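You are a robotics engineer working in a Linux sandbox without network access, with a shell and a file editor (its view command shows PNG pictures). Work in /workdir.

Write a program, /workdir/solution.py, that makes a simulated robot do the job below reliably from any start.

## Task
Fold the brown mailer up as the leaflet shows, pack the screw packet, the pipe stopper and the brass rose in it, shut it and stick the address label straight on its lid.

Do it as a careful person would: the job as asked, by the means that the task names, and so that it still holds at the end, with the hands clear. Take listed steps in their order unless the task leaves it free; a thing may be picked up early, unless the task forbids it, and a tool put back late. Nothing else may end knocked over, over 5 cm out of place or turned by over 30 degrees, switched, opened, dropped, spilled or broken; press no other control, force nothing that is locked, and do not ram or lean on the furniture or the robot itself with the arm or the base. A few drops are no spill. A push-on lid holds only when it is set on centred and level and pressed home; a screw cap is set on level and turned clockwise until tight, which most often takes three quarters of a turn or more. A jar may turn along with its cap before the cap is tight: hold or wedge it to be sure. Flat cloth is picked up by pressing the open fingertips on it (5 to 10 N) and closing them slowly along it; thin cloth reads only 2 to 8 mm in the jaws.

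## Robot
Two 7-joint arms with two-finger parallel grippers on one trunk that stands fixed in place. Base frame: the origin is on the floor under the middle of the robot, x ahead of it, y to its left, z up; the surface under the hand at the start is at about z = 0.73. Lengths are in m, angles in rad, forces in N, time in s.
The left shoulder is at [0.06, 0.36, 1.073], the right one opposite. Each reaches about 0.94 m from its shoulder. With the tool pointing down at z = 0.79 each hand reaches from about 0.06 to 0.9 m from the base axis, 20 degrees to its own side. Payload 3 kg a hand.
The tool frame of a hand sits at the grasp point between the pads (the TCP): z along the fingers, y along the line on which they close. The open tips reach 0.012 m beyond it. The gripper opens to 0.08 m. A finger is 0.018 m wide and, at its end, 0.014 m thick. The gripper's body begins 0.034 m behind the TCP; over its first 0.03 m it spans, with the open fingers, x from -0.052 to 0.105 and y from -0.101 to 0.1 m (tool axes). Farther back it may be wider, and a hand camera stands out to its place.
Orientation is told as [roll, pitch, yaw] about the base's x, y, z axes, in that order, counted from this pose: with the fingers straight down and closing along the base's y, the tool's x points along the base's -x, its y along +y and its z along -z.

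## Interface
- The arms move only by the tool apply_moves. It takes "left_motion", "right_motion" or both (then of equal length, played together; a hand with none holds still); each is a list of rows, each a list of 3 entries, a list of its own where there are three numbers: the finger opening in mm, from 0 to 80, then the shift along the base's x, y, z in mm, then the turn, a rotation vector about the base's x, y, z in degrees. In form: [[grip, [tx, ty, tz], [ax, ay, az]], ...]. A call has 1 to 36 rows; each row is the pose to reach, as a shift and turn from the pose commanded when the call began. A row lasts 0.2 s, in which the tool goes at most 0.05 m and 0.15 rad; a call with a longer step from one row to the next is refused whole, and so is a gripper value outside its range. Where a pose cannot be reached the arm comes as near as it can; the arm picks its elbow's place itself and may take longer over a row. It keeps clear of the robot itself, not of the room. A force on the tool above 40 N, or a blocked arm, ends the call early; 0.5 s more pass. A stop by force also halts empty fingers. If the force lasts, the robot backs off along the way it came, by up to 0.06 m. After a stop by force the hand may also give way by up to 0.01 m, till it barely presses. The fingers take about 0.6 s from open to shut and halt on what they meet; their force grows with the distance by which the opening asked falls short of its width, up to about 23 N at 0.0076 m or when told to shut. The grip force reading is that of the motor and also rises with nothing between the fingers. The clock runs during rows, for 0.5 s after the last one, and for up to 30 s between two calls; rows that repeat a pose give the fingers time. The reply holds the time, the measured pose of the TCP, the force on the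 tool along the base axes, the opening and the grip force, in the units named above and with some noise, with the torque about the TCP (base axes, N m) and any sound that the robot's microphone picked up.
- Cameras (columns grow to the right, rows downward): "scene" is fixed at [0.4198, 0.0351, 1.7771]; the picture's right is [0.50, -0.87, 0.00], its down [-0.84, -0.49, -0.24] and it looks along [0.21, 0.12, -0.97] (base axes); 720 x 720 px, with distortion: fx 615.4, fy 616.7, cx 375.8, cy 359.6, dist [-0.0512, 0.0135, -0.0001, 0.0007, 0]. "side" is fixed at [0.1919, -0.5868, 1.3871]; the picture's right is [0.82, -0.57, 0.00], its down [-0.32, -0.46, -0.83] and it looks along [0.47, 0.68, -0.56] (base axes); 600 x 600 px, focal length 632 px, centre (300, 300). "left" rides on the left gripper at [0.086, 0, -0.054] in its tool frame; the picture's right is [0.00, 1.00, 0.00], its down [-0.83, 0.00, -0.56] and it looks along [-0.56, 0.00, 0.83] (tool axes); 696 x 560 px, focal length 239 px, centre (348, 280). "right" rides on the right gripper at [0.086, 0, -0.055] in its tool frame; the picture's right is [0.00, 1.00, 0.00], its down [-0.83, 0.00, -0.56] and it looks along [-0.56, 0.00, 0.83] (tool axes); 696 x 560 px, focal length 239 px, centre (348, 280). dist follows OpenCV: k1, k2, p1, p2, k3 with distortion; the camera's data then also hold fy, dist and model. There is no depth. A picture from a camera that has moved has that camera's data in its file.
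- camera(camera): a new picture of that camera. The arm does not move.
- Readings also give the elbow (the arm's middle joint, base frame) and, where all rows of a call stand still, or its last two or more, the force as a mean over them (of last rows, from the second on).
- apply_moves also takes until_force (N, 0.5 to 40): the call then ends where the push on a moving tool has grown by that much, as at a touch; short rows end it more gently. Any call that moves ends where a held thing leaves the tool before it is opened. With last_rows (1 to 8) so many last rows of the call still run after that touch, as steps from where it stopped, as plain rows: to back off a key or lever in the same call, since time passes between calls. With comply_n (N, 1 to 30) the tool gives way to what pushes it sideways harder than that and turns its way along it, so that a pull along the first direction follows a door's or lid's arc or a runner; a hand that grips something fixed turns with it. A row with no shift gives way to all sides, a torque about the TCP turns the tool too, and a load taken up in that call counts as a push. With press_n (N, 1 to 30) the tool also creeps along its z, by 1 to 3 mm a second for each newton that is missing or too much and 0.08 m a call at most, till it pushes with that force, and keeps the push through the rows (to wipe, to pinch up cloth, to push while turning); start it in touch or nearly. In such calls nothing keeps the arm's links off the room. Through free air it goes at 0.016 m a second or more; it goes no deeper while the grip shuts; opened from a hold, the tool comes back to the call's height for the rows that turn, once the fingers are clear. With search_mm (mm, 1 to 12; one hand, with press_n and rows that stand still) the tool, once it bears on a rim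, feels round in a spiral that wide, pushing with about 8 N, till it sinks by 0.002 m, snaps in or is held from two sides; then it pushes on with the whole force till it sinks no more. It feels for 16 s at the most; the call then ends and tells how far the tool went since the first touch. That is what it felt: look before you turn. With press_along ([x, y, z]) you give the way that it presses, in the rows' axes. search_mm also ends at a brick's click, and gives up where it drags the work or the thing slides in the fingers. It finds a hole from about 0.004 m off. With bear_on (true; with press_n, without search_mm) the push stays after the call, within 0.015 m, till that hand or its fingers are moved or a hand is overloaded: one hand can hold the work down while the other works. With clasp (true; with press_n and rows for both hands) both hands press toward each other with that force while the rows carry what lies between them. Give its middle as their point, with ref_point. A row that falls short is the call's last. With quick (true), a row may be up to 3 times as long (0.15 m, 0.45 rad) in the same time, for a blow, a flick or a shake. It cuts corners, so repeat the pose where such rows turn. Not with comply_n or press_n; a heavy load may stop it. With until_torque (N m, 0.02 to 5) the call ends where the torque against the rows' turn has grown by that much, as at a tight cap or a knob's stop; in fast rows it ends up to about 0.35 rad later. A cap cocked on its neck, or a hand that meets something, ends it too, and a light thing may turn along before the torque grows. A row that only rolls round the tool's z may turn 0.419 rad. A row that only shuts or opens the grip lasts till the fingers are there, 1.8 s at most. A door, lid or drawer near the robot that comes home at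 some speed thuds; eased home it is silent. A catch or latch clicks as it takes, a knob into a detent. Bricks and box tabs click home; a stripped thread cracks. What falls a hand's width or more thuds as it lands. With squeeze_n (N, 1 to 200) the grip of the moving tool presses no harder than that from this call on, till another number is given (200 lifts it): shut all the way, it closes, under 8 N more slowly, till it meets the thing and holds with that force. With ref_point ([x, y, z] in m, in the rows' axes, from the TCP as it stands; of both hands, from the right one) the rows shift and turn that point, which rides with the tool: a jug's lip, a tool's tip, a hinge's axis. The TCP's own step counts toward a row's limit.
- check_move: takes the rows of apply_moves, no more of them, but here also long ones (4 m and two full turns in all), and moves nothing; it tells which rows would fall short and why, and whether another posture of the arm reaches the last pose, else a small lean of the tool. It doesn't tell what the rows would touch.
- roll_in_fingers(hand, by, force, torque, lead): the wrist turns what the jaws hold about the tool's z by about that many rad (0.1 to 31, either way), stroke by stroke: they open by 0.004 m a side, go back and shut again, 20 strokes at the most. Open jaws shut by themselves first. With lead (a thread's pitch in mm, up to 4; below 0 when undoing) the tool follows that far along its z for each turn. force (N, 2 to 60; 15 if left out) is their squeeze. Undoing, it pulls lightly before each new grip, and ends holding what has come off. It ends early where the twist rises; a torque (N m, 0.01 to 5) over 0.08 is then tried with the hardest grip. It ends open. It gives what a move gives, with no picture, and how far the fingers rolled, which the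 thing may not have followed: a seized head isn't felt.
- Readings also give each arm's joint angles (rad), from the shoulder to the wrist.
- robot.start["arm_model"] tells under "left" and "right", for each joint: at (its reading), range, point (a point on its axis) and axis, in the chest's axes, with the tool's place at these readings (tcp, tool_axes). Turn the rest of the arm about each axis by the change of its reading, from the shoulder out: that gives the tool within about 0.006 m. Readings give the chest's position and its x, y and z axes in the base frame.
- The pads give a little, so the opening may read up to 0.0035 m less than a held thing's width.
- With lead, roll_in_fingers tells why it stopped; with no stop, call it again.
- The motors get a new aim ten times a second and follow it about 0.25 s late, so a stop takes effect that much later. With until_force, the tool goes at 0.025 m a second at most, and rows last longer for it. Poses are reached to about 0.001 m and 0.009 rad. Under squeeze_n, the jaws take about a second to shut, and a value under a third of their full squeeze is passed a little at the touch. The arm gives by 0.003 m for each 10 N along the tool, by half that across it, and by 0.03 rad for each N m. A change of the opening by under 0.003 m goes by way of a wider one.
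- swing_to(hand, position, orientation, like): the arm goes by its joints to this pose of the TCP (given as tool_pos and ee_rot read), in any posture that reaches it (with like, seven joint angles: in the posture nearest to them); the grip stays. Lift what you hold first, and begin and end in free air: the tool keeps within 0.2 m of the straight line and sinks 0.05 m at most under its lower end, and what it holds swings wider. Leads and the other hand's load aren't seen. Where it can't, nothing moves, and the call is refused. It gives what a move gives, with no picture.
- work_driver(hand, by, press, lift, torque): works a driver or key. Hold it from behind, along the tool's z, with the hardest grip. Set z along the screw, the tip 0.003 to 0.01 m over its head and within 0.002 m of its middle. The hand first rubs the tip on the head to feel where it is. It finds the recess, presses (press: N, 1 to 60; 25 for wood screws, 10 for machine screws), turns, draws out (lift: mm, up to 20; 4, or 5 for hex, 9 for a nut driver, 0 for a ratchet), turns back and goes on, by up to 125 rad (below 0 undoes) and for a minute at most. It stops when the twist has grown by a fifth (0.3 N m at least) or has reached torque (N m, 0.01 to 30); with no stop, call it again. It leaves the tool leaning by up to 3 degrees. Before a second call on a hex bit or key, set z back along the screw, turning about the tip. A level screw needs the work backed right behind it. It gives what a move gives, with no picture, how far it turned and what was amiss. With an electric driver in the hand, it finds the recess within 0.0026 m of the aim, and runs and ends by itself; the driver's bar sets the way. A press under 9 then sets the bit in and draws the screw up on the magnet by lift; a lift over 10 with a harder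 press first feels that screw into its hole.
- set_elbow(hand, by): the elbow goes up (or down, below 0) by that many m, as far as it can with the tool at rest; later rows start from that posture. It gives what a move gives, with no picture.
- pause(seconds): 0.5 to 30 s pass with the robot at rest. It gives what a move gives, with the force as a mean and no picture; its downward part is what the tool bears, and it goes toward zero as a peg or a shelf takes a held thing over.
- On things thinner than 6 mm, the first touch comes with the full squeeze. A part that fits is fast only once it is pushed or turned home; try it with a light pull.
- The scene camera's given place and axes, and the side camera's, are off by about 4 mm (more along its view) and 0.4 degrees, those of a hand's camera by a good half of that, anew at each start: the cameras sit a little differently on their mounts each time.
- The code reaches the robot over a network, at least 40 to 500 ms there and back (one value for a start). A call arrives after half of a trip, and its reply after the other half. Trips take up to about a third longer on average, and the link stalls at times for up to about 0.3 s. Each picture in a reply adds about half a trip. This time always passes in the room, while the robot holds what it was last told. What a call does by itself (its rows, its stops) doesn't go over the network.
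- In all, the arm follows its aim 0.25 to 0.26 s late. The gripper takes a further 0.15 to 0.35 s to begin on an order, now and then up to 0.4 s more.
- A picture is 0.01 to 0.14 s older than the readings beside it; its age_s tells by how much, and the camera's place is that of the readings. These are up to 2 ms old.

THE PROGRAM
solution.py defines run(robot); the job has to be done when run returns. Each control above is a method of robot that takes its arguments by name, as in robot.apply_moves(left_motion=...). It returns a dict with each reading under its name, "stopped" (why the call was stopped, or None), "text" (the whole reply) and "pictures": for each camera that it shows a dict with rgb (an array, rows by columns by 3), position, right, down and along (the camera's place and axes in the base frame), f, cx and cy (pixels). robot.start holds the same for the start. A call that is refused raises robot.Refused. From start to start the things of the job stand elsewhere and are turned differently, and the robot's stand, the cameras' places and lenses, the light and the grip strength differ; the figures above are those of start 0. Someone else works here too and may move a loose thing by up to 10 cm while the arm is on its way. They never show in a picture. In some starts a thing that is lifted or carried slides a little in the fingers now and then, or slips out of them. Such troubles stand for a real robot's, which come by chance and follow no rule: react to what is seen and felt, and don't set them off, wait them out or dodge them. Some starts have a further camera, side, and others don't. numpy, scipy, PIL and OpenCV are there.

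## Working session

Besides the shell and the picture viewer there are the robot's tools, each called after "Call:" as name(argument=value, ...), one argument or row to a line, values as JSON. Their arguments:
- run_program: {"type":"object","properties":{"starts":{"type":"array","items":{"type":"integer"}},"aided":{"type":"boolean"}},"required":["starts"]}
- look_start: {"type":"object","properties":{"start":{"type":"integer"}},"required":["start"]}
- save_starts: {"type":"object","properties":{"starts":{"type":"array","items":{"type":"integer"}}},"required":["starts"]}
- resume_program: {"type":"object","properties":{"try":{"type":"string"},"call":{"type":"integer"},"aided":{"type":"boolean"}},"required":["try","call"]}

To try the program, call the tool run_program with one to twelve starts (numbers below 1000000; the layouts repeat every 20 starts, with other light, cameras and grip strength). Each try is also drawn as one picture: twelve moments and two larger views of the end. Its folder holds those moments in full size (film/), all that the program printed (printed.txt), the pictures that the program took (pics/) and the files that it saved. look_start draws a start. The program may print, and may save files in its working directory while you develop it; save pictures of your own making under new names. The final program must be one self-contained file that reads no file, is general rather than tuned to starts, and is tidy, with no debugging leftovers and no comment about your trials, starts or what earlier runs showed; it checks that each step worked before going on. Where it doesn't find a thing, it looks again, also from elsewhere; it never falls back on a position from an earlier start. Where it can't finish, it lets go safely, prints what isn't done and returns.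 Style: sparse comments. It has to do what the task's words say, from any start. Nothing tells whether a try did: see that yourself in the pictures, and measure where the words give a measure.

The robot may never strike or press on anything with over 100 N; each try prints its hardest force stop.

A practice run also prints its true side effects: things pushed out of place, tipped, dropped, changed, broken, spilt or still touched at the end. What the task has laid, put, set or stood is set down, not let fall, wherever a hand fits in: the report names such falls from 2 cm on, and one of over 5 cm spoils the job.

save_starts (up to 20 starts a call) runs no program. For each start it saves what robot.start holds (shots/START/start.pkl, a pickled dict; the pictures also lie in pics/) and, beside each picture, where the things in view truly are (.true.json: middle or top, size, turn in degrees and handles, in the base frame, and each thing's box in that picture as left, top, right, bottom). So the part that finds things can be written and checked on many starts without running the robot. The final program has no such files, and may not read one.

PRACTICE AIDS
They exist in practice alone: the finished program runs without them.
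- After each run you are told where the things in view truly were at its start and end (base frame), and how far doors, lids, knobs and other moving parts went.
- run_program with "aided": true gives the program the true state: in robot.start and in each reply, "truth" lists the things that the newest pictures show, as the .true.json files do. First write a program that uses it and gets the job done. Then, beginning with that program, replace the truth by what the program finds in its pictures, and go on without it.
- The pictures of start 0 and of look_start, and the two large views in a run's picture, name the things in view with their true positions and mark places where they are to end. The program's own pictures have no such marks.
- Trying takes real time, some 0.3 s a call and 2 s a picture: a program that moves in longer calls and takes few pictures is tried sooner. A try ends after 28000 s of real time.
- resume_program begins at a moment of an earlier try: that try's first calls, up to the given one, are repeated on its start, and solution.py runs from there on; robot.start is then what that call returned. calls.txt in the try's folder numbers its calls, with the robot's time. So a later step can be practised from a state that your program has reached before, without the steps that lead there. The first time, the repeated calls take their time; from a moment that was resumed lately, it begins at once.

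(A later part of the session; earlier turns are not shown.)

```bash
cd /workdir && cat dev/steps.py
```

```text
# ---------------------------------------------------------------- folding

class Flap:
    """A panel that a closed, upright finger turns from outside its free edge."""

    def __init__(self, hinge, outward, length, half):
        self.H, self.n, self.L, self.half = V(*hinge, 0), V(*outward, 0), length, half
        self.edge = self.H + self.n * (length + half)

    def tip(self, angle, lap=12):
        c, s = cs(angle)
        if angle <= 90:
            return self.H + self.n * (self.L * c + 1.5 * s + self.half) + Z * (1.5 + self.L * s - lap)
        r = self.L - 12
        return self.H + self.n * (r * c + 1.5 * s + self.half) + Z * (1.5 + r * s - 1.5 * c)


def seat(A, h):
    """Brings the fingertips to about 1 mm over the board, without touching it."""
    for _ in range(6):
        z = A.at(h)[2]
        if z < 1.55:
            return
        if A.force(h)[2] > 7:
            raise Trouble("the finger came down on the card")
        A.go({h: A.cmd(h) - Z * min(0.7, (z - 1.15) * 0.6)}, step=0.35, hold=1)


def pry(A, h, f):
    """Lifts a flat panel by friction on its edge, so that it springs back with a gap under it."""
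    A.go({h: ease(f.edge + f.n * 7 + Z * 1.8, g=0) + [f.edge + f.n * d + Z * 1.8 for d in (4.5, 2.5)]}, hold=1)
    seat(A, h)
    A.go({h: [A.cmd(h)] * 5}, press_n=3, press_along=-f.n)
    seat(A, h)
    p = A.cmd(h)
    arc = [p + f.L * (f.n * (c - 1) + Z * s) for c, s in map(cs, (6, 16, 28, 40))]
    A.go({h: [p] * 7 + arc}, press_n=10, press_along=-f.n)


def stand_up(A, h, f, angle, lap=10):
    """Turns a panel from this angle to about 60 degrees."""
    p = f.edge + f.n * 4
    if angle < 8:
        pry(A, h, f)
    A.go({h: [p + Z * 35] + ease(p + Z * 2.4, g=0, heights=(18, 8, 4, 1.5, 0))}, step=20, hold=1)
    first = math.degrees(math.asin((lap + 2) / f.L))
    A.go({h: [p + Z * 2.4 - f.n * 4] * 5 + [f.tip(a, lap) for a in np.arange(first, 58, 3)]}, press_n=5, press_along=-f.n)


def raise_flap(A, M, name, f, o, spot, to):
    h, k = "right", "left"
    A.go({h: (f.edge + f.n * 3 + Z * 90, o, 0), k: (V(*spot, 90), out(k, 17), 76)})
    hold_down(A, k, spot, out(k, 17))
    M.look(h)
    if np.linalg.norm(A.at(k)[:2] - spot) > 8:
        raise Trouble("the mailer has moved")
    stand_up(A, h, f, M.angle[name])
    A.go({h: [f.tip(a) for a in range(65, to + 1, 5)]}, step=6, hold=1)
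    A.go({h: [f.tip(a) for a in range(to - 10, 40, -15)] + [f.tip(30) + f.n * 6 + Z * 60]}, step=15)
    A.go({k: lift_off(A, k)})


def crease_front(A, M):
    raise_flap(A, M, "front wall", Flap((-51.4, -28), (-1, 0), 59, 14), out("right"), (58, 50), 80)


def slide(A, du):
    """Shifts the mailer along u, by pushing its front wall from inside or outside."""
    h = "right"
    p, run_up = (V(-46.5, 0, 7), 12) if du < 0 else (V(-62, 0, 22), -22)
    A.go({h: [(V(-45, -120, 130), ori(0), 76), p + V(run_up, 0, 70)] + ease(p + X * run_up)})
    A.go({h: p + X * du}, step=8, hold=1)
    A.go({h: [p + X * (du + run_up), p + V(du + run_up, 0, 90), V(p[0] + du + run_up, -170, 120)]})


def too_far(A):
    return next(du for du in range(200) if A.stretch("right", V(274 - du, -46, 0)) < REACH)


def draw_near(A, M):
    slide(A, -min(too_far(A) + 2, 92))


def too_near(A, M):
    """How far the mailer should go back: onto the board, and when its sides are in, away from the robot."""
    return max(-115 - M.on_board(V(0, 0, 0))[0], 450 - A.O[0] if len(M.locked) == 2 else 0)


def push_back(A, M):
    slide(A, too_near(A, M))


def crease_tuck(A, M):
    """Stands the tuck flap up as a handle for the back wall."""
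    A.go({"right": (V(260, -120, 130), ori(0))})
    raise_flap(A, M, "tuck flap", Flap((210, -44), (1, 0), 52.5, 9), ori(0), (86, 62), 115)


def on_wall(end, angle, r, lean):
    """A finger on the outside of the front (-1) or back (1) wall, r from its crease."""
    c, s = cs(angle)
    u, z = 51.4 + r * c + 1.5 * s + 9 * cs(lean)[0], 1.5 + r * s - 1.5 * c - 9 * cs(lean)[1]
    return V(end * u, -26, z), ori(0, end * lean), 0


def lift_back(A, h):
    """Pulls lid and back wall up by the tuck flap, taut, so that only the back crease bends."""
    def pose(a):
        c, s = cs(a)
        p = V(51.4 + (158.6 + min(1, a / 20)) * c, -26, 1.5 + 159.6 * s) + V(-cs(a / 8)[1], 0, cs(a / 8)[0]) * 14
        return p, out(h, 8, -a / 8)

    A.go({h: [(V(213, -26, 90), out(h, 8), 78)] + ease(V(213, -26, 15.5)) + [(*pose(0), 40), (None, None, 0)]}, hold=4)
    A.go({h: [pose(a) for a in (*range(4, 101, 4), 100, 100, *range(92, 55, -9))] + [(None, None, 80)]}, hold=3)
    A.go({h: A.cmd(h) + Z * 40})


def raise_walls(A, M):
    """Bends front and back wall so far over that they spring back to upright."""
    h, k = "right", "left"
    if M.angle["back wall"] < 25 and M.angle["tuck flap"] < 50:
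        crease_tuck(A, M)
        park(A)
        M.look(*HANDS, turned=["tuck flap"])
    A.go({k: (V(3, 172, 90), out(k, 15), 70)})
    hold_down(A, k, (3, 172), out(k, 15), 70, 25)
    if M.angle["back wall"] < 25:
        lift_back(A, h)
    else:
        A.go({h: V(205, -200, 185)})
    if M.angle["back wall"] < WALL_UP:
        f = Flap((51.4, -26), (1, 0), 158.6, 9)
        A.go({h: [(V(205, -26, 185), ori(0), 0), V(205, -26, 95)]})
        A.go({h: [f.tip(a, 16) for a in range(42, 91, 4)]
              + [on_wall(1, 90 + 35 * t, 142 - 22 * t, 30 * t) for t in np.linspace(0, 1, 8)]}, step=15, hold=1)
        A.go({h: on_wall(1, 130, 44, 30)}, step=8, hold=1)
        A.go({h: [on_wall(1, a, 44, 30) for a in (140, 147, 152)]}, step=2, hold=2)
        A.dwell(WALL_DWELL)
        back = (135, 48, 30), (125, 120, 30), (100, 140, 10), (70, 150, 0)
        A.go({h: [on_wall(1, *w) for w in back] + [V(130, -26, 200)]}, step=15)
    if M.angle["front wall"] < WALL_UP:
        f = Flap((-51.4, -26), (-1, 0), 59, 9)
        A.go({h: [V(*A.cmd(h)[:2], 205), (V(-35, -26, 205), ori(0), 0), V(-120, -26, 110), V(-120, -26, 25)]})
        A.go({h: [f.tip(a) for a in range(30, 91, 5)] + [on_wall(-1, a, 46, (a - 90) / 5) for a in range(100, 141, 10)]},
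             step=10, hold=1)
        A.go({h: [on_wall(-1, a, 46, 10) for a in (147, 153)]}, step=2, hold=2)
        A.dwell(WALL_DWELL)
        A.go({h: [f.tip(a) for a in (140, 120, 100, 80)] + [(V(-90, -26, 130), ori(0))]}, step=15)
    A.go({k: lift_off(A, k), h: [A.cmd(h), V(max(-40, A.cmd(h)[0]), -190, A.cmd(h)[2])]})


# For the front (-1) and back (1) ear: its angle, and the hand's yaw, two leans and height at that angle.
EAR_WAY = {-1: ((0, 45, 75, 110), (-45, -45, -30, 0), (-7, -6, -5, -7), (6, 14, 8, 0), (10, 12, 26, 26)),
           1: ((0, 40, 80, 120), (-90, -70, -35, 0), (0, -6, -9, -13), (26, 26, 18, 3), (13, 14, 25, 28))}


def on_ear(s, end, angle, gap=0):
    """A finger low on the ear's outside; at the back it is one of the open jaws, to stay under the wing."""
    c, n = cs(angle)
    along, inward = V(-end * n, s * c, 0), V(-end * c, -s * n, 0)
    yaw, du, dv, z = (np.interp(angle, EAR_WAY[end][0], k) for k in EAR_WAY[end][1:])
    o = ori(yaw * s, du, dv * s)
    x, y = mat(o).T[:2]
    g, half, r = 0, 14, 37
    if end > 0:
        g, half, r = 80 if angle < 8 else 66 if angle < 22 else 52, 7, np.interp(angle, (0, 60), (46, 37))
    corner = 9 * x * math.tanh(5 * x @ inward) + half * y * math.tanh(5 * y @ inward)
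    off = 1.5 + gap + 9 * abs(x @ inward) + half * abs(y @ inward)
    p = V(end * 53, 85 * s, z) + (r - corner @ along) * along - off * inward
    return p - y * s * (g / 2 + 7) * (end > 0), o, g


def sag(wall, z):
    """How far a wall at this angle leans out at height z."""
    return z * math.tan(math.radians(np.clip(90 - wall, 0, 32)))


def fold_ear(A, h, end, wall):
    s = SIDE[h]
    p, o, g = on_ear(s, end, 0, 8)
    q = p + X * end * sag(wall, 38)
    if end > 0:
        A.go({h: [(V(10, 180 * s, 110), o, g), p + V(-16, 45 * s, 60), p + V(-16, 19 * s, 2), q + Y * 17 * s, q]})
    else:
        A.go({h: [(p + V(25, 35 * s, 65), o * V(1, 0, 1), g), q + V(-3, 30 * s, 15), (q, o)]})
    A.go({h: [on_ear(s, end, a) for a in range(0, 101, 5)]}, step=10, hold=1)
    A.go({h: [on_ear(s, end, a) for a in range(105, 161, 5)]}, step=10, hold=1)
    A.dwell(2.5)
    A.go({h: [on_ear(s, end, a) for a in range(145, 89, -15)] + [V(-5, 95 * s, 85), (V(0, 125 * s, 90), ori(-30 * s))]}, step=20)


def square_walls(A, M, h):
    """Pushes back and front wall upright again."""
    s, u = SIDE[h], max(75, 51.4 + sag(M.angle["back wall"], 130))
    A.go({h: [(V(10, 170 * s, 150), out(h, 22), 78), V(u, 160 * s, 125), V(u, 112 * s, 115), V(6, 112 * s, 115)]},
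         step=15, hold=1)
    A.go({h: [V(30, 112 * s, 115), V(30, 160 * s, 130), (V(-30, 140 * s, 100), out(h, 10), 0), V(-100, 70 * s, 80),
              V(-100, 60 * s, 42), V(-64, 60 * s, 42)]}, step=15, hold=1)
    A.go({h: [V(-90, 60 * s, 45), V(-90, 70 * s, 80), V(0, 170 * s, 110)]})


def fold_ears(A, M, h):
    k, spot = OTHER[h], (0, -162 * SIDE[h])
    A.go({k: (V(*spot, 130), out(k, 12), 70), h: (V(10, 180 * SIDE[h], 130), out(h), 0)})
    hold_down(A, k, spot, out(k, 12), 70)
    for end, name in ((1, "back"), (-1, "front")):
        if M.angle[f"{h} {name} ear"] < EAR_IN:
            fold_ear(A, h, end, M.angle[name + " wall"])
    if h == "right":
        square_walls(A, M, h)
    A.go({k: lift_off(A, k)})


def crease_inner(A, M, h):
    s = SIDE[h]
    items = [p for p, _ in M.items().values()]
    u = max((-22, 22, 0, -30, 30, -38, 38), key=lambda u: min([48] + [np.linalg.norm(p - V(u, 228 * s, 0)) for p in items]))
    f = Flap((u, 150.6 * s), (0, s), 58.9 if u else 61.9, 14)
    A.go({h: [(f.edge + f.n * 7 + Z * 75, ori(0, 8), 0), (f.edge + f.n * 7 + Z * 35, ori(0))]})
    stand_up(A, h, f, 0, lap=3)
    over = lambda a, t: f.tip(a) + X * (-10 - u) * min(1, t)
    A.go({h: [over(a, (a - 60) / 45) for a in range(65, 131, 5)]}, step=6, hold=1)
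    A.dwell(4)
    A.go({h: [over(a, 1) for a in (110, 90, 70)] + [V(-10, 200 * s, 80), (V(-10, 170 * s, 100), None, 76)]}, step=15, hold=1)


def lift_outer(A, h):
    s = SIDE[h]
    at = lambda a: V(-8, s * (88.2 + 65.5 * cs(a)[0]), 30 + 65 * cs(a)[1])
    A.go({h: [(V(-10, 158 * s, 85), ori(0), 76), at(0) + Y * s * 5, (at(0), None, 30), (None, None, 0)]}, step=15, hold=3)
    if A.width(h) < 1:
        raise Trouble("the inner wall was not gripped")
    A.go({h: [at(a) for a in range(5, 86, 5)]}, hold=10)
    A.go({h: [at(a) for a in (75, 65, 55, 45)] + [(None, None, 62)]}, hold=2)
    A.go({h: [A.cmd(h) + Z * 45, (V(-10, 190 * s, 125), None, 76)]}, hold=1)


def roll_in(A, h):
    """The inner finger pushes the outer wall up, till the inner wall drops over the ears between the jaws."""
    s = SIDE[h]

    def jaws(v, z, g, lean=0):
        c, n = cs(lean)
        u, du = (np.interp(v, (91, 140, 235), k) for k in ((-10, -14, -18), (-3, 6, 12)))
        return V(u, s * (v - g / 2 * c), z + g / 2 * n), ori(0, du, s * lean), g

    A.go({h: [jaws(235, 90, 62, 30), jaws(235, 42, 62, 30)]})
    A.go({h: jaws(140, 42, 62, 30)}, step=8, hold=1)
    A.go({h: jaws(91, 42, 62, 30)}, step=5, hold=1)
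    A.go({h: [jaws(91, *w) for w in ((38, 62, 21), (32, 56, 15), (28, 50, 10), (25, 43, 5))]}, step=4, hold=1)
    A.go({h: [jaws(91, 24, g) for g in (37, 31, 25, 19)]}, step=4, hold=2)


def lock_side(A, M, h):
    """Rolls a side over the ears and presses its tab into the slot."""
    s, k = SIDE[h], OTHER[h]
    outer, inner = h + " outer wall", h + " inner wall"
    ready = V(-10, 200 * s, 130), ori(0, 6), 62
    round_lid = [(V(-15, -170 * s, 125), ori(0), 30), V(-62, -60 * s, 85), (None, out(k, 15, -3)), V(-51.4, -62 * s, 70)]
    if k in M.locked:
        A.go({h: ready, k: round_lid})
        A.go({k: [V(-51.4, -52 * s, 26), (None, None, 0)]}, step=15, hold=3)
        for _ in range(2):
            bear_down(A, k, Z * 14)
    else:
        A.go({h: ready, k: (V(-5, -168 * s, 130), out(k, 12), 70)})
        hold_down(A, k, (-5, -168 * s), out(k, 12), 70, 22)
    M.look(h)
    if M.angle[outer] < 22:
        if M.angle[inner] < 55:
            crease_inner(A, M, h)
            M.look(h, turned=[inner])
        lift_outer(A, h)
    clicks = A.clicks
    if M.angle[outer] < 75:
        roll_in(A, h)
    else:
        A.go({h: [(V(-12, 85 * s, 90), ori(0, -3), 45), V(-12, 85 * s, 24)]}, step=15)
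    if k not in M.locked:
        A.go({k: lift_off(A, k)})
    A.go({h: (V(-12, 85 * s, 24), None, 0)}, hold=12)
    A.go({h: (V(-5, 85.5 * s, 22), ori(0), 7.5)}, hold=3)
    if k not in M.locked:
        A.go({k: V(0, -180 * s, 110)})
        square_walls(A, M, k)
        A.go({k: (V(0, -168 * s, 90), out(k, 12), 50)})
        hold_down(A, k, (0, -168 * s), out(k, 12), 50, 20)
    for _ in range(4):
        if A.force(h)[2] < 23:
            A.go({h: A.cmd(h) - Z * min(5.5, (28 - A.force(h)[2]) * 0.3)}, step=1.5, hold=2)
    A.go({h: [A.at(h) + Z] + [(None, None, 36)] * 4 + [V(-15, 85 * s, 80), V(-15, 110 * s, 105), V(0, 200 * s, 130)]}, step=25)
    if k in M.locked:
        A.go({k: [(A.at(k), None, 30)] * 3 + [round_lid[3], round_lid[1], (None, ori(0)), round_lid[0]]})
    else:
        A.go({k: lift_off(A, k)})
    M.heard[h] += 1 + 2 * (A.clicks > clicks)


# ---------------------------------------------------------------- packing

# Width between the jaws, and place in the box.
ITEMS = {"brass rose": (46, (-14, -25)), "pipe stopper": (42, (-14, 26)), "screw packet": (52, (15, 0))}


def room(M, p, yaw, others):
    """How far the hand over p keeps from the box, the leaflet and the other items."""
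    R = rot(Z, yaw)
    body = [(x, y) for x in (-25, 25) for y in range(-101, 102, 25)] + [(52, 0), (-75, 0), (-113, 0)]
    body = p + np.c_[body, np.zeros(len(body))] @ R.T
    outside = lambda q, lo, hi: np.linalg.norm(np.maximum(0, np.maximum(lo - q, q - hi))[:, :2], axis=1).min()
    gaps = [outside(body, V(-62, -130, 0), V(58, 130, 0)), outside(M.on_board(body), V(240, -230, 0), V(900, 230, 0))]
    return min(gaps + [np.linalg.norm(p + R @ Y * y - q) - 42 for q in others for y in (-46, 46)])


def survey_items(A, M):
    for place in (V(40, 260, 170), V(150, 330, 200), V(-40, 200, 220)):
        A.go({"left": (place, tilted(-20, -30), 80)}, hold=1)
        M.look("left")
        yield M.items()


def choose_grip(A, M, name, seen):
    """The hand's yaw and lean, and the width it meets. The packet is gripped short only where nothing else fits."""
    (p, turn), width = seen[name], ITEMS[name][0]
    others = [q for other, (q, _) in seen.items() if other != name]
    if turn is None:
        grips = [(yaw, lean, width) for yaw in range(-190, -9, 10) for lean in (5, 18)]
    else:
        grips = [((turn + 100) % 180 - 190, 18, width), ((turn + 10) % 180 - 190, 18, 34)]

    def merit(grip):
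        yaw, lean, w = grip
        strain = max(0, A.stretch("left", p - rot(Z, yaw) @ X * 215 * cs(lean)[1]) - REACH)
        return min(room(M, p, yaw, others), 22) - strain - abs(yaw + 50) / 40 - lean / 4 - 12 * (w < width)

    return max(grips, key=merit)


def pick(A, M, name, seen):
    h = "left"
    for _ in range(4):
        p = seen[name][0]
        yaw, lean, width = choose_grip(A, M, name, seen)
        o = tilted(yaw, lean)
        # The packet is held off its middle, since it has to go close to the lid.
        q = p - rot(Z, yaw) @ X * 12 * (width > 50) + Z * (2.5 + 9 * cs(lean)[1])
        way = [V(*A.cmd(h)[:2], max(60, A.cmd(h)[2])), (V(q[0], max(q[1], 250), 90), o, 78)]
        A.go({h: way + [q + Z * 60, q + Z * 30]}, hold=1)
        M.shoot(h)
        seen = {**seen, name: M.items().get(name)}
        if seen[name] is None:
            break
        shift = seen[name][0] - p
        if np.linalg.norm(shift) < 8:
            A.go({h: ease(q + shift)}, hold=1)
            if A.force(h)[2] > 6:
                break
            A.go({h: (None, None, 0)})
            if abs(A.width(h) - width + 2) > 6:
                break
            return lean, width
    A.go({h: [(None, None, 78)] * 2 + [A.at(h) + Z * 60]})
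    raise Trouble(f"the {name} was not gripped")


def set_down(A, h, p, o):
    A.go({h: [(p + Z * 25, o)] + ease(p + Z)}, hold=1, carry=True)
    A.go({h: [(None, None, 78)] * 3 + [p + Z * 60]})


def pack(A, M, name):
    h = "left"
    seen = next((s for s in survey_items(A, M) if name in s), None)
    if seen is None:
        raise Trouble(f"the {name} is not to be seen")
    lean, width = pick(A, M, name, seen)
    p, o, spot = A.cmd(h), ori(0, -lean), ITEMS[name][1]
    if width < ITEMS[name][0]:
        A.go({h: [p + Z * 20, V(p[0], 290, 25)]}, step=25, carry=True)
        set_down(A, h, V(110, 290, p[2]), tilted(-135, lean))
        return
    q = V(*spot, 63.5 - 46 * cs(lean)[0] + 17 * cs(lean)[1])
    A.go({h: [p + Z * 28, V(p[0], 250, 32), (V(-20, 250, 35), o)]}, step=35, carry=True)
    try:
        A.go({h: [V(-25, 165, 45), V(-25, 140, 90), V(-25, spot[1], 90), q + V(-5, 0, 45), q + V(-1, 0, 10), q + Z * 3, q]},
             step=30, hold=1, carry=True)
    except Trouble:
        if A.width(h) > width - 8:
            A.go({h: [V(-25, A.at(h)[1], 95), V(-25, 250, 95), V(-25, 250, 40)]}, step=25, carry=True)
            set_down(A, h, V(-25, 250, p[2]), o)
        raise
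    if A.width(h) > width - 8:
        M.packed.add(name)
    A.go({h: [(None, None, min(80, A.width(h) + 9))] * 3 + [q + V(-5, 0, 45), V(-25, spot[1], 100), (V(-20, 220, 110), ori(-30))]})


# ---------------------------------------------------------------- shutting

HINGE = V(51.4, 0, 60.4)


def along(angle):
    return V(-cs(angle)[1], 0, cs(angle)[0])


def across(angle):
    return V(cs(angle)[0], 0, cs(angle)[1])


def on_wing(s, angle, gap=0):
    """The front finger pushes the wing round, then pulls it toward the lid, with the rear finger behind the lid."""
    c, n = cs(angle)
    u, v = 51.4 - 35 * n + (1.5 + gap) * c, 80 + 35 * c + (1.5 + gap) * n
    pad = u + np.interp(angle, (75, 100), (14, 0))
    g = min(64, 53.5 + np.interp(angle, (125, 160), (22, 1)) - pad) if angle > 90 else 60
    return V(pad + g / 2, s * v, 126), ori(-90 * s, 0, s * np.interp(angle, (0, 45, 90, 130), (38, 48, 60, 70))), g


def fold_wing(A, M, h):
    s, k = SIDE[h], OTHER[h]
    A.go({h: (V(30, 180 * s, 165), out(h, 20)), k: (V(-40, -160 * s, 130), ori(30 * s))})
    q = V(-55, -38 * s, 58.5)
    A.go({k: [(q + V(-10, -60 * s, 52), ori(0), 34)] + ease(q, heights=(28, 14, 7, 4, 2.5, 1, 0))}, hold=1)
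    bear_down(A, k, Z * 18)
    p, o, g = on_wing(s, 0, 14)
    A.go({h: [(p + V(0, 35 * s, 55), o, g), p]})
    # Backing off halfway lets the lid spring upright, so that the finger keeps its leverage.
    A.go({h: [on_wing(s, a) for a in np.linspace(0, 105, 11)]}, step=10, hold=1)
    A.go({h: [on_wing(s, a) for a in (90, 75, 60, 45)] + [on_wing(s, 35, 6)]
          + [on_wing(s, a) for a in np.linspace(45, 171, 13)]}, step=10, hold=1)
    A.go({h: [on_wing(s, a) for a in (150, 130, 110, 90)]
          + [on_wing(s, 90)[0] + V(0, 15 * s, 5), (V(40, 150 * s, 165), out(h, 20))]}, step=20)
    A.go({k: lift_off(A, k) + [V(-50, -130 * s, 110)]})


def brace(A, k):
    """Holds the box by the outer edge of a side wall, out of the lid's way."""
    o, q = out(k, 40), V(0, 92 * SIDE[k], 60)
    z = mat(o)[:, 2]
    A.go({k: [(q - z * 70, o, 64)] + [q - z * d for d in (20, 8, 3, 1)] + [q - Z, q - Z * 2]}, hold=1)
    bear_down(A, k, V(0, 3 * SIDE[k], 17))


def shut(A, M):
    """The tuck flap is bent no farther than it must be: its spring against the front wall holds the lid."""
    h, k = "right", "left"
    hinge = HINGE - Y * 8
    brace(A, k)
    if M.angle["lid"] > 12:
        push = [hinge + along(a) * 137 - V(9, 0, 16) for a in range(80, -46, -9)]
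        A.go({h: [(V(-30, -170, 150), ori(0), 0), V(-105, -130, 150), V(-105, -8, 150), push[0] - X * 12]})
        A.go({h: push}, step=15, hold=8)
        A.go({h: push[-2:-9:-1] + [V(-10, -8, 235), V(20, -200, 235)]}, step=15)
        A.go({k: [A.at(k) + V(0, 2, 3), V(0, 150, 120)]})
        return
    lid = M.angle["lid"]
    tip = lambda t: hinge + 99.7 * along(lid) + 52.5 * along(t) + 1.5 * across(t)
    palm = lambda t: (tip(t) + V(15, 0, -46), out(h), 80)
    finger = lambda t: (tip(t) + X * np.interp(t, (60, 86), (32, 39)), out(h), 44)
    on_lid = lambda angle, r, lean: (hinge + r * along(angle) + 1.5 * across(angle) - across(lean) * 22, out(h, 0, -lean), 44)

    def astride(angle, tuck, lean):
        return on_lid(angle, 101.6 - 44 * cs(180 - tuck - angle + lean)[0] / cs(tuck)[1], lean)

    A.go({h: [(V(30, -150, 230), out(h), 80), V(48, -8, 230), V(48, -8, 175)]})
    A.go({h: [palm(t) for t in range(20, 87, 6)]}, step=6, hold=1)
    p, o, g = finger(38)
    A.go({h: [palm(t) for t in (70, 55, 40)] + [V(33, -8, 218), (p + Z * 17, o, g), p + Z * 5]}, step=15)
    over_ridge = (min(lid, 0) - 4, 96), (min(lid, 0) - 4, 103), (4, 103), (12, 104), (20, 106)
    A.go({h: [finger(t) for t in range(38, 91, 6)] + [astride(a, t, 0) for a, t in over_ridge]}, step=6, hold=1)
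    A.go({h: [astride(a, np.interp(a, (25, 50), (106, 111)), max(0, a - 30) * 0.7) for a in range(25, 61, 5)]}, step=6, hold=1)
    A.go({h: [on_lid(a, 64, lean) for a, lean in ((63, 22), (66, 20), (70, 15), (75, 9), (80, 3), (85, -2), (90, -6), (93, -6))]},
         step=5, hold=1)
    A.go({h: A.cmd(h) - Z * 3}, step=1.5, hold=2)
    A.dwell(10)
    A.go({h: [A.cmd(h) + Z * z for z in (2, 4, 6, 9, 13, 23, 63)] + [V(0, -170, 150)]})
    A.go({k: [A.at(k) + V(0, 2, 3), V(0, 150, 120)]})


# ---------------------------------------------------------------- label

LABEL_PLACE = V(0, -22, 62)


def take_label(A, M):
    """Pinches the middle of the long edge that stands out of the feeder."""
    h = "right"
    found = M.label(75)
    for place in (V(20, -260, 170), V(-30, -300, 200)):
        if found is None:
            A.go({h: place}, hold=1)
            M.shoot(h)
            found = M.label(75)
    for near in (False, True):
        if found is None:
            raise Trouble("the label is not to be seen")
        R = rot(Z, found[1]) @ mat(out(h, 0, -35))
        p, o = found[0] - rot(Z, found[1]) @ V(13, 6, 0), A.local(h, A.O, A.F @ R)[1]
        if not near:
            A.go({h: [(p + V(-5, 0, 55), o + V(0, 15, 0), 30), (p - R[:, 2] * 20, o)]}, hold=1)
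            M.shoot(h)
            found = M.label(75)
    A.go({h: [(p - R[:, 2] * 20, o), p - R[:, 2] * 8, p]}, hold=1)
    A.go({h: (None, None, 0)}, hold=2, squeeze_n=5)
    A.go({h: [p + Z * 10, p + Z * 45]}, step=20, carry=True)


def stick_label(A, M):
    h, k = "right", "left"
    take_label(A, M)
    grip = LABEL_PLACE + V(0, -6, 0)
    q = grip + V(22 - 35 * cs(45)[1], 0, 35 * cs(45)[0])
    A.go({h: [(q + Z * 30, out(h, 0, -45)), q + Z * 12]}, step=20, hold=1, carry=True)
    M.shoot(h)
    M.label(None)
    A.go({h: [q + Z * 8, q, grip + V(-7, 0, 19), grip + V(-10, 0, 12.5)]}, step=3, hold=1)
    o = tilted(-112, 44)
    r = LABEL_PLACE + V(22, 27, 0) - mat(o)[:, 0] * 9
    A.go({k: [(r + V(20, 60, 45), o, 0), r + V(3, 8, 12)] + [r + Z * z for z in (5, 2, 0, -2, -4)]}, hold=2)
    A.go({h: [(None, None, 9)] * 3 + [grip + V(-25, 0, 13), grip + V(-45, 0, 23)]}, step=4, squeeze_n=200)
    A.go({h: [(V(-45, -70, 115), out(h, 0, -30)), (V(20, -190, 140), out(h))], k: [r + Z * 5, r + V(0, 5, 20), (V(10, 10, 80), out(k))]})
    for du in (11, -11):
        A.go({k: [LABEL_PLACE + V(du, dv, z) for dv in (31, 15, 0, -15, -31) for z in (5, 0, -4.5, -4.5, 5)]})


# ---------------------------------------------------------------- the job

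WALL_DWELL = 5
WALL_UP = 68
EAR_IN = 68
ATTEMPTS = 5


def plan(A, M):
    """Each step: what it is, how to do it, the creases that it turns, and whether it is done."""
    least = lambda *names: min(M.angle[n] for n in names)
    walls = ["front wall", "back wall"]
    steps = [("crease the front wall", crease_front, walls[:1], lambda: least("front wall") > 25),
             ("draw the mailer within reach", draw_near, [], lambda: too_far(A) < 6),
             ("raise the front and back walls", raise_walls, walls + ["tuck flap"], lambda: least(*walls) >= WALL_UP)]
    in_place = "push the mailer back", push_back, [], lambda: too_near(A, M) < 20
    steps.append(in_place)
    for h in HANDS:
        ears = [h + " back ear", h + " front ear"]
        steps.append((f"fold in the {h} ears", lambda A, M, h=h: fold_ears(A, M, h), ears, lambda e=ears: least(*e) >= EAR_IN))
    for h in HANDS:
        side = [h + " outer wall", h + " inner wall"]
        steps.append((f"roll in the {h} side", lambda A, M, h=h: lock_side(A, M, h), side, lambda h=h: M.side_holds(h)))
    steps.append(in_place)
    for name in ITEMS:
        steps.append((f"pack the {name}", lambda A, M, n=name: pack(A, M, n), [] if name == "screw packet" else None, lambda n=name: n in M.packed))
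    for h in HANDS:
        wing = [h + " lid wing"]
        steps.append((f"fold the {wing[0]}", lambda A, M, h=h: fold_wing(A, M, h), wing, lambda w=wing: least(*w) > 80))
    steps.append(("shut the lid", shut, ["lid", "tuck flap"], lambda: least("lid") > 84))
    steps.append(("stick on the label", stick_label, ["lid"], lambda: M.label(61) is not None))
    return steps


def recover(A):
    for _ in range(3):
        back_out(A)
        try:
            return park(A)
        except Trouble:
            pass
    raise Trouble("the hands could not get clear")


def attempt(A, M, act, turned):
    try:
        act(A, M)
        if turned is None:
            return
        park(A)
    except Trouble as trouble:
        print("trying again:", trouble)
        recover(A)
    M.look(*HANDS, turned=turned or [])


def run(robot):
    A = Arms(robot)
    M = Mailer(A)
    steps = plan(A, M)
    try:
        M.find()
        while steps:
            what, act, turned, done = steps[0]
            for _ in range(ATTEMPTS):
                if not done():
                    attempt(A, M, act, turned)
            if not done():
                raise Trouble("it did not work")
            steps.pop(0)
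        print("done")
    except Trouble as trouble:
        back_out(A)
        print(f"stopped ({trouble}); not done:", "; ".join(step[0] for step in steps))
```

```bash
cd /workdir && cat dev/shim.py && cat dev/mk.sh && cat dev/model.py && cat dev/lk.py && cat dev/sum.sh
```

```text
import pickle, os
class Mailer:
    def __init__(self, A):
        self.A, self.locked, self.packed, self.heard = A, set(), set(), {h: 0 for h in HANDS}
        names = ["front wall", "back wall", "lid", "tuck flap"] + [h + n for h in HANDS for n in (" front ear", " back ear", " outer wall", " wall top", " inner wall", " lid wing")]
        self.angle, self.T, self.n = dict.fromkeys(names, 0.0), {}, 0
    def take(self, replies, tag, turned=()):
        self.T = {t["name"]: t for r in replies for t in r.get("truth", [])}
        before, s = dict(self.angle), ""
        m = self.T.get("brown mailer"); A = self.A
        got = {n: (self.T["brown mailer " + n]["now"], "=") for n in self.angle if "brown mailer " + n in self.T}
        if m:
            loc = lambda t: rot(Z, -m["yaw"] - 90) @ (np.array(t["pivot"]) - m["centre"]) * 1000
            for n, t in self.T.items():
                if n.endswith(" ear") and "pivot" in t:
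                    p = loc(t); got.setdefault(n.split()[3] + " wall", (math.degrees(math.atan2(p[2], abs(p[0]) - 51.4)), "~"))
            for n, t in self.T.items():
                if n.endswith(" wing") and "pivot" in t:
                    b = got.get("back wall", [self.angle["back wall"]])[0]; p = loc(t) - V(51.4 + 59 * cs(b)[0], 0, 59 * cs(b)[1])
                    got.setdefault("lid", ((math.degrees(math.atan2(p[2], p[0])) - b + 90) % 360 - 90, "~"))
        for h in HANDS:
            t, i = got.pop(h + " wall top", None), got.pop(h + " inner wall", None)
            if t: self.angle[h + " wall top"] = t[0]
            if i: got[h + " inner wall"] = i[0] + self.angle[h + " wall top"], "=" if t else "~"
            t = self.T.get(f"brown mailer {h} wall top")
            if m and t:
                p = loc(t); got.setdefault(h + " outer wall", (math.degrees(math.atan2(p[2], abs(p[1]) - 88.2)), "~"))
        for n in turned:
            if n not in got and tag == "look" and not FAILED[0] and "inner" not in n:
                v = {"tuck flap": 58 if len(turned) == 1 else 35, "lid": 91, "front wall": 38 if len(turned) == 1 else 82, "back wall": 82, "left outer wall": 88, "right outer wall": 88}
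                got[n] = v.get(n, 85), "?"
        self.sure = {n: k for n, (a, k) in got.items()}
        for n, (a, k) in got.items():
            if abs(a - self.angle[n]) > 3.5: s += " " + "".join(w[0] for w in n.split()) + f"{k}{a:.0f}"
            self.angle[n] = a
        was = (A.O[0], A.O[1], math.degrees(math.atan2(A.F[1, 0], A.F[0, 0])))
        if m and tag != "shoot":
            ax = [t["axis"] for n, t in self.T.items() if n.endswith(("front wall", "back wall"))]
            s += f" d{np.round(A.F.T @ (np.array(m['centre']) * 1000 - A.O))[:2].astype(int).tolist()} y{m['yaw'] + 90:.0f}"
            A.frame(m["centre"][0] * 1000, m["centre"][1] * 1000, math.degrees(math.atan(-ax[0][0] / ax[0][1])) if ax else m["yaw"] + 90)
        pics = {c: {**p, "rgb": cv2.imencode(".png", p["rgb"])[1]} for r in replies for c, p in r["pictures"].items()}
        pickle.dump(dict(tag=tag, step=STEP[0], turned=list(turned), pics=pics, truth=self.T, before=before, after=dict(self.angle), was=was,
                         hands={h: (*A.measured(h), A.width(h)) for h in HANDS}, locked=set(self.locked), sure=self.sure, packed=set(self.packed)), open(f"look{self.n:02d}.pkl", "wb"))
        print(f"  {tag}{self.n} {STEP[0]} t{A.last['clock']:.0f} c{A.clicks}" + s.replace(", ", ","), file=LOG)
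        self.n += 1
    def find(self):
        self.take([self.A.robot.start], "start")
        self.B = self.A.O + V(75, 0, 0)
        park(self.A); self.look(*HANDS)
    def look(self, *cams, turned=()):
        self.take([self.A.call("camera", camera=c) for c in cams + ("scene",) * (len(cams) == 2)], "look", turned)
    def shoot(self, h):
        self.take([self.A.call("camera", camera=h)], "shoot")
    def local(self, t):
        return self.A.F.T @ (np.array(t["centre"]) * 1000 - self.A.O), t["yaw"] - math.degrees(math.atan2(self.A.F[1, 0], self.A.F[0, 0]))
    def items(self):
        r = {}
        for n in ITEMS:
            if n in self.T:
                p, yaw = self.local(self.T[n])
                if abs(p[1]) > 85 or abs(p[0]) > 55: r[n] = p * V(1, 1, 0), yaw if n == "screw packet" else None
        return r
    def label(self, z):
        t = self.T.get("address label")
        if not t: return None
        p, yaw = self.local(t)
        if z != 75 and abs(p[1]) < 150: print("  label", np.round(p, 1), round(yaw + 90, 1), t["tilt"], file=LOG)
        if z is None or abs(p[2] - z) < 5: return p, yaw + 90
    def on_board(self, p):
        return p @ self.A.F.T + self.A.O - self.B
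    def side_holds(self, h):
        if self.angle[h + " outer wall"] > 82 and self.heard[h] >= 3: self.locked.add(h)
        return h in self.locked
STEP, FAILED, ATTEMPTS = [""], [0], 3
_attempt, _go, _pry, _out = attempt, Arms.go, pry, Arms.elbow_out
def attempt(A, M, act, turned):
    STEP[0] = act.__name__ if act.__name__ != "<lambda>" else act.__code__.co_names[0] + " " + str(act.__defaults__[0])
    print(STEP[0], file=LOG); FAILED[0] = 0
    _attempt(A, M, act, turned)
import sys as _sys
LOG = open("moves.txt", "w")
def go(A, ways, *a, **k):
    f = _sys._getframe(1); where = f"{f.f_code.co_name}:{f.f_lineno}"
    if f.f_code.co_name == "bear_down": where = f"{f.f_back.f_code.co_name}:bear"
    try: _go(A, ways, *a, **k)
    except Trouble as e:
        FAILED[0] = 1; print("  !", where, str(e)[:200], [np.round(A.at(h)).astype(int).tolist() for h in ways], file=LOG); raise
    finally:
        s = f"{where} t{A.last['clock']:.0f} c{A.clicks}"
        for h in HANDS:
            s += f" |{h[0].upper() if h in ways else h[0]} {np.round(A.at(h), 1).tolist()} d{np.round(A.cmd(h) - A.at(h)).astype(int).tolist()} F{np.round(A.force(h)).astype(int).tolist()} w{A.width(h):.0f}"
            if h in ways: s += f" e{A.last[h + '_elbow'][2]:.2f} q" + ",".join(f"{x:.1f}" for x in A.last[h + "_joint angles"][3:])
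        extra = [l[:220] for l in A.last["text"].split("\n") if not l.startswith(("clock", "left_", "right_", "chest", "left joints", "right joints"))]
        print(s.replace(", ", ","), *extra, file=LOG, flush=True)
Arms.go = go
def elbow_out(A, h):
    print("  swing", h, file=LOG); _out(A, h)
Arms.elbow_out = elbow_out

import builtins
def print(*a, **k):
    if "file" in k: return builtins.print(*a, **k)
    builtins.print("  P", *a, file=LOG, flush=True)
    if not str(a[0]).startswith("trying"): builtins.print(" ".join(map(str, a))[:110])
#!/bin/bash
cd /workdir; cat dev/arms.py "$@" > solution.py; python3 -m py_compile solution.py
import sys, math, numpy as np, cv2
sys.path.insert(0, '/workdir/dev')
from base_old import rot, ori, V, X, Y, Z
def sym(h): return h + [(u, -v) for u, v in h[::-1]]
def mir(P, su, sv): return [(u * su, v * sv) for u, v in P]
EAR = [(54.5, 85), (108, 85), (108, 107), (92, 132), (54.5, 132)]
WING = [(113, 77), (203, 77), (186, 128), (156, 128), (142, 120), (132, 112), (123, 103), (117, 92)]
PAN = {"floor": (None, None, None, sym([(-51.4, 88.2), (51.4, 88.2)])),
       "front": ("floor", (-51.4, 0), Y, sym([(-110.5, 85), (-51.4, 85)])),
       "back": ("floor", (51.4, 0), -Y, sym([(51.4, 85), (110.3, 85)])),
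       "lid": ("back", (110.3, 0), -Y, sym([(110.3, 77), (210, 77)])),
       "tuck": ("lid", (210, 0), -Y, sym([(210, 73), (241, 73), (256, 66), (262.5, 51)]))}
for n, s in (("L", 1), ("R", -1)):
    PAN["fear" + n] = ("front", (0, 85 * s), X * s, mir(EAR, -1, s))
    PAN["bear" + n] = ("back", (0, 85 * s), X * s, mir(EAR, 1, s))
    PAN["wing" + n] = ("lid", (0, 77 * s), X * s, mir(WING, 1, s))
    PAN["outer" + n] = ("floor", (0, 88.2 * s), X * s, mir([(-53, 88.2), (53, 88.2), (53, 147.2), (-53, 147.2)], 1, s))
    PAN["top" + n] = ("outer" + n, (0, 147.2 * s), X * s, mir([(-48.5, 147.2), (48.5, 147.2), (48.5, 154), (-48.5, 154)], 1, s))
    PAN["inner" + n] = ("top" + n, (0, 154 * s), X * s, mir([(-48.5, 154), (48.5, 154), (45.5, 209.5), (-45.5, 209.5)], 1, s))
def frames(a):
    T = {}
    for n, (par, h, ax, P) in PAN.items():
        if par is None: T[n] = (np.eye(3), np.zeros(3)); continue
        R0, t0 = T[par]; R = rot(ax, a.get(n, 0)); h = V(*h, 1.5)
        T[n] = (R0 @ R, t0 + R0 @ (h - R @ h))
    return T
def fill(P, d=2.5):
    P = np.array(P, np.float32); out = []
    for a, b in zip(P, np.roll(P, -1, 0)):
        out += list(np.linspace(a, b, int(np.linalg.norm(b - a) / 1.5) + 2))
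    for u in np.arange(P[:, 0].min(), P[:, 0].max(), d):
        for v in np.arange(P[:, 1].min(), P[:, 1].max(), d):
            if cv2.pointPolygonTest(P, (float(u), float(v)), False) > 0: out.append((u, v))
    return np.c_[np.array(out), np.full(len(out), 1.5)]
PTS = {n: fill(p[3]) for n, p in PAN.items()}
from scipy.spatial import ConvexHull
def hull(*levels):
    return np.array([(x, y, -h) for h, x0, x1, y0, y1 in levels for x in (x0, x1) for y in (y0, y1)], float)
def hand(g):
    H = {}
    for n, s in (("f+", 1), ("f-", -1)):
        H[n + "tip"] = hull((0, -9, 9, s * g / 2, s * (g / 2 + 14)), (20, -9, 9, s * g / 2, s * (g / 2 + 15)))
        H[n + "up"] = hull((16, -9, 9, s * (g / 2 + 2), s * (g / 2 + 14.5)), (46, -10.5, 10.5, s * (g / 2 + 2), s * (g / 2 + 26)))
    H["body"] = np.r_[hull((46, -17, 17, -101, 101), (105, -21, 21, -101, 101)), hull((80, -31, 31, -35, 35), (112, -31, 31, -35, 35))]
    H["block"] = hull((57, -52, -30, -15, 15), (95, -52, -30, -15, 15))
    H["cam"] = hull((54, 75, 113, -15, 15), (92, 75, 113, -15, 15))
    H["strut"] = hull((70, 80, 95, -6, 6), (115, 25, 40, -6, 6))
    c = np.radians(np.arange(0, 360, 30))
    H["wrist"] = np.array([(r * math.cos(t), r * math.sin(t), -h) for t in c for r, h in ((44, 112), (52, 200), (50, 280))])
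    return H
_H = {}
def hulls(g):
    g = round(g)
    if g not in _H: _H[g] = {n: (P, ConvexHull(P).equations) for n, P in hand(g).items()}
    return _H[g]
def check(p, R, g, a, lim=6, extra=None):
    T = frames(a); out = []
    W = {n: PTS[n] @ T[n][0].T + T[n][1] for n in PAN}
    W.update(extra or {})
    for hn, (P, E) in hulls(g).items():
        z = (P @ R.T + p)[:, 2].min()
        if z < lim: out.append((z, hn, "board"))
        for n, Q in W.items():
            d = (((Q - p) @ R) @ E[:, :3].T + E[:, 3]).max(1).min() - 1.5
            if d < lim: out.append((d, hn, n))
    return " ".join(f"{h}/{n}:{d:.1f}" for d, h, n in sorted(out))
def cloud(p, R, g):
    rng = np.random.default_rng(0); out = []
    for P, E in hulls(g).values():
        i = ConvexHull(P).simplices; w = rng.dirichlet([.5] * 3, (len(i), 40))
        out.append(np.einsum('tkw,twd->tkd', w, P[i]).reshape(-1, 3))
    return np.concatenate(out) @ R.T + p
import pickle,cv2,numpy as np,sys
def load(f):
    d=pickle.load(open(f,'rb'))
    for p in d['pics'].values(): p['rgb']=cv2.imdecode(p['rgb'],1)
    return d
if __name__=='__main__':
    ims=[]
    for f in sys.argv[2:]:
        d=load(f); r=[cv2.resize(p['rgb'][:,:,::-1],(int(560*p['rgb'].shape[1]/p['rgb'].shape[0]),560)) for p in d['pics'].values()]
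        ims.append(np.hstack(r))
    w=max(i.shape[1] for i in ims)
    cv2.imwrite(sys.argv[1],np.vstack([np.pad(i,((0,0),(0,w-i.shape[1]),(0,0))) for i in ims]))
#!/bin/bash
# sum.sh RUN [from-pattern]: one line of looks and troubles per start
cd /workdir; for d in runs/$1_start*; do echo "== ${d##*t}: $(grep '^  ' $d/moves.txt | sed -n "/${2:-.}/,\$p" | grep -v 'swing\|start0\|crease_front\|look1 \|P trying again: stopped\|P trying again: a pose' | sed 's/^  \(look\|shoot\)[0-9]* //; s/ t[0-9]* c/ c/; s/ c0//; s/lock_side /S/; s/fold_ears /E/; s/fold_wing /G/; s/raise_walls/W/; s/left/l/; s/right/r/; s/: the force on the tool passed its limit at//; s/(the readings.*measured one//; s/stopped in row/row/; s/ y-\?[01]$//; s/ d\[-\?[0-2],-\?[0-2]\]//' | cut -c1-100 | head -${3:-30} | tr '\n' '|')"; done
```

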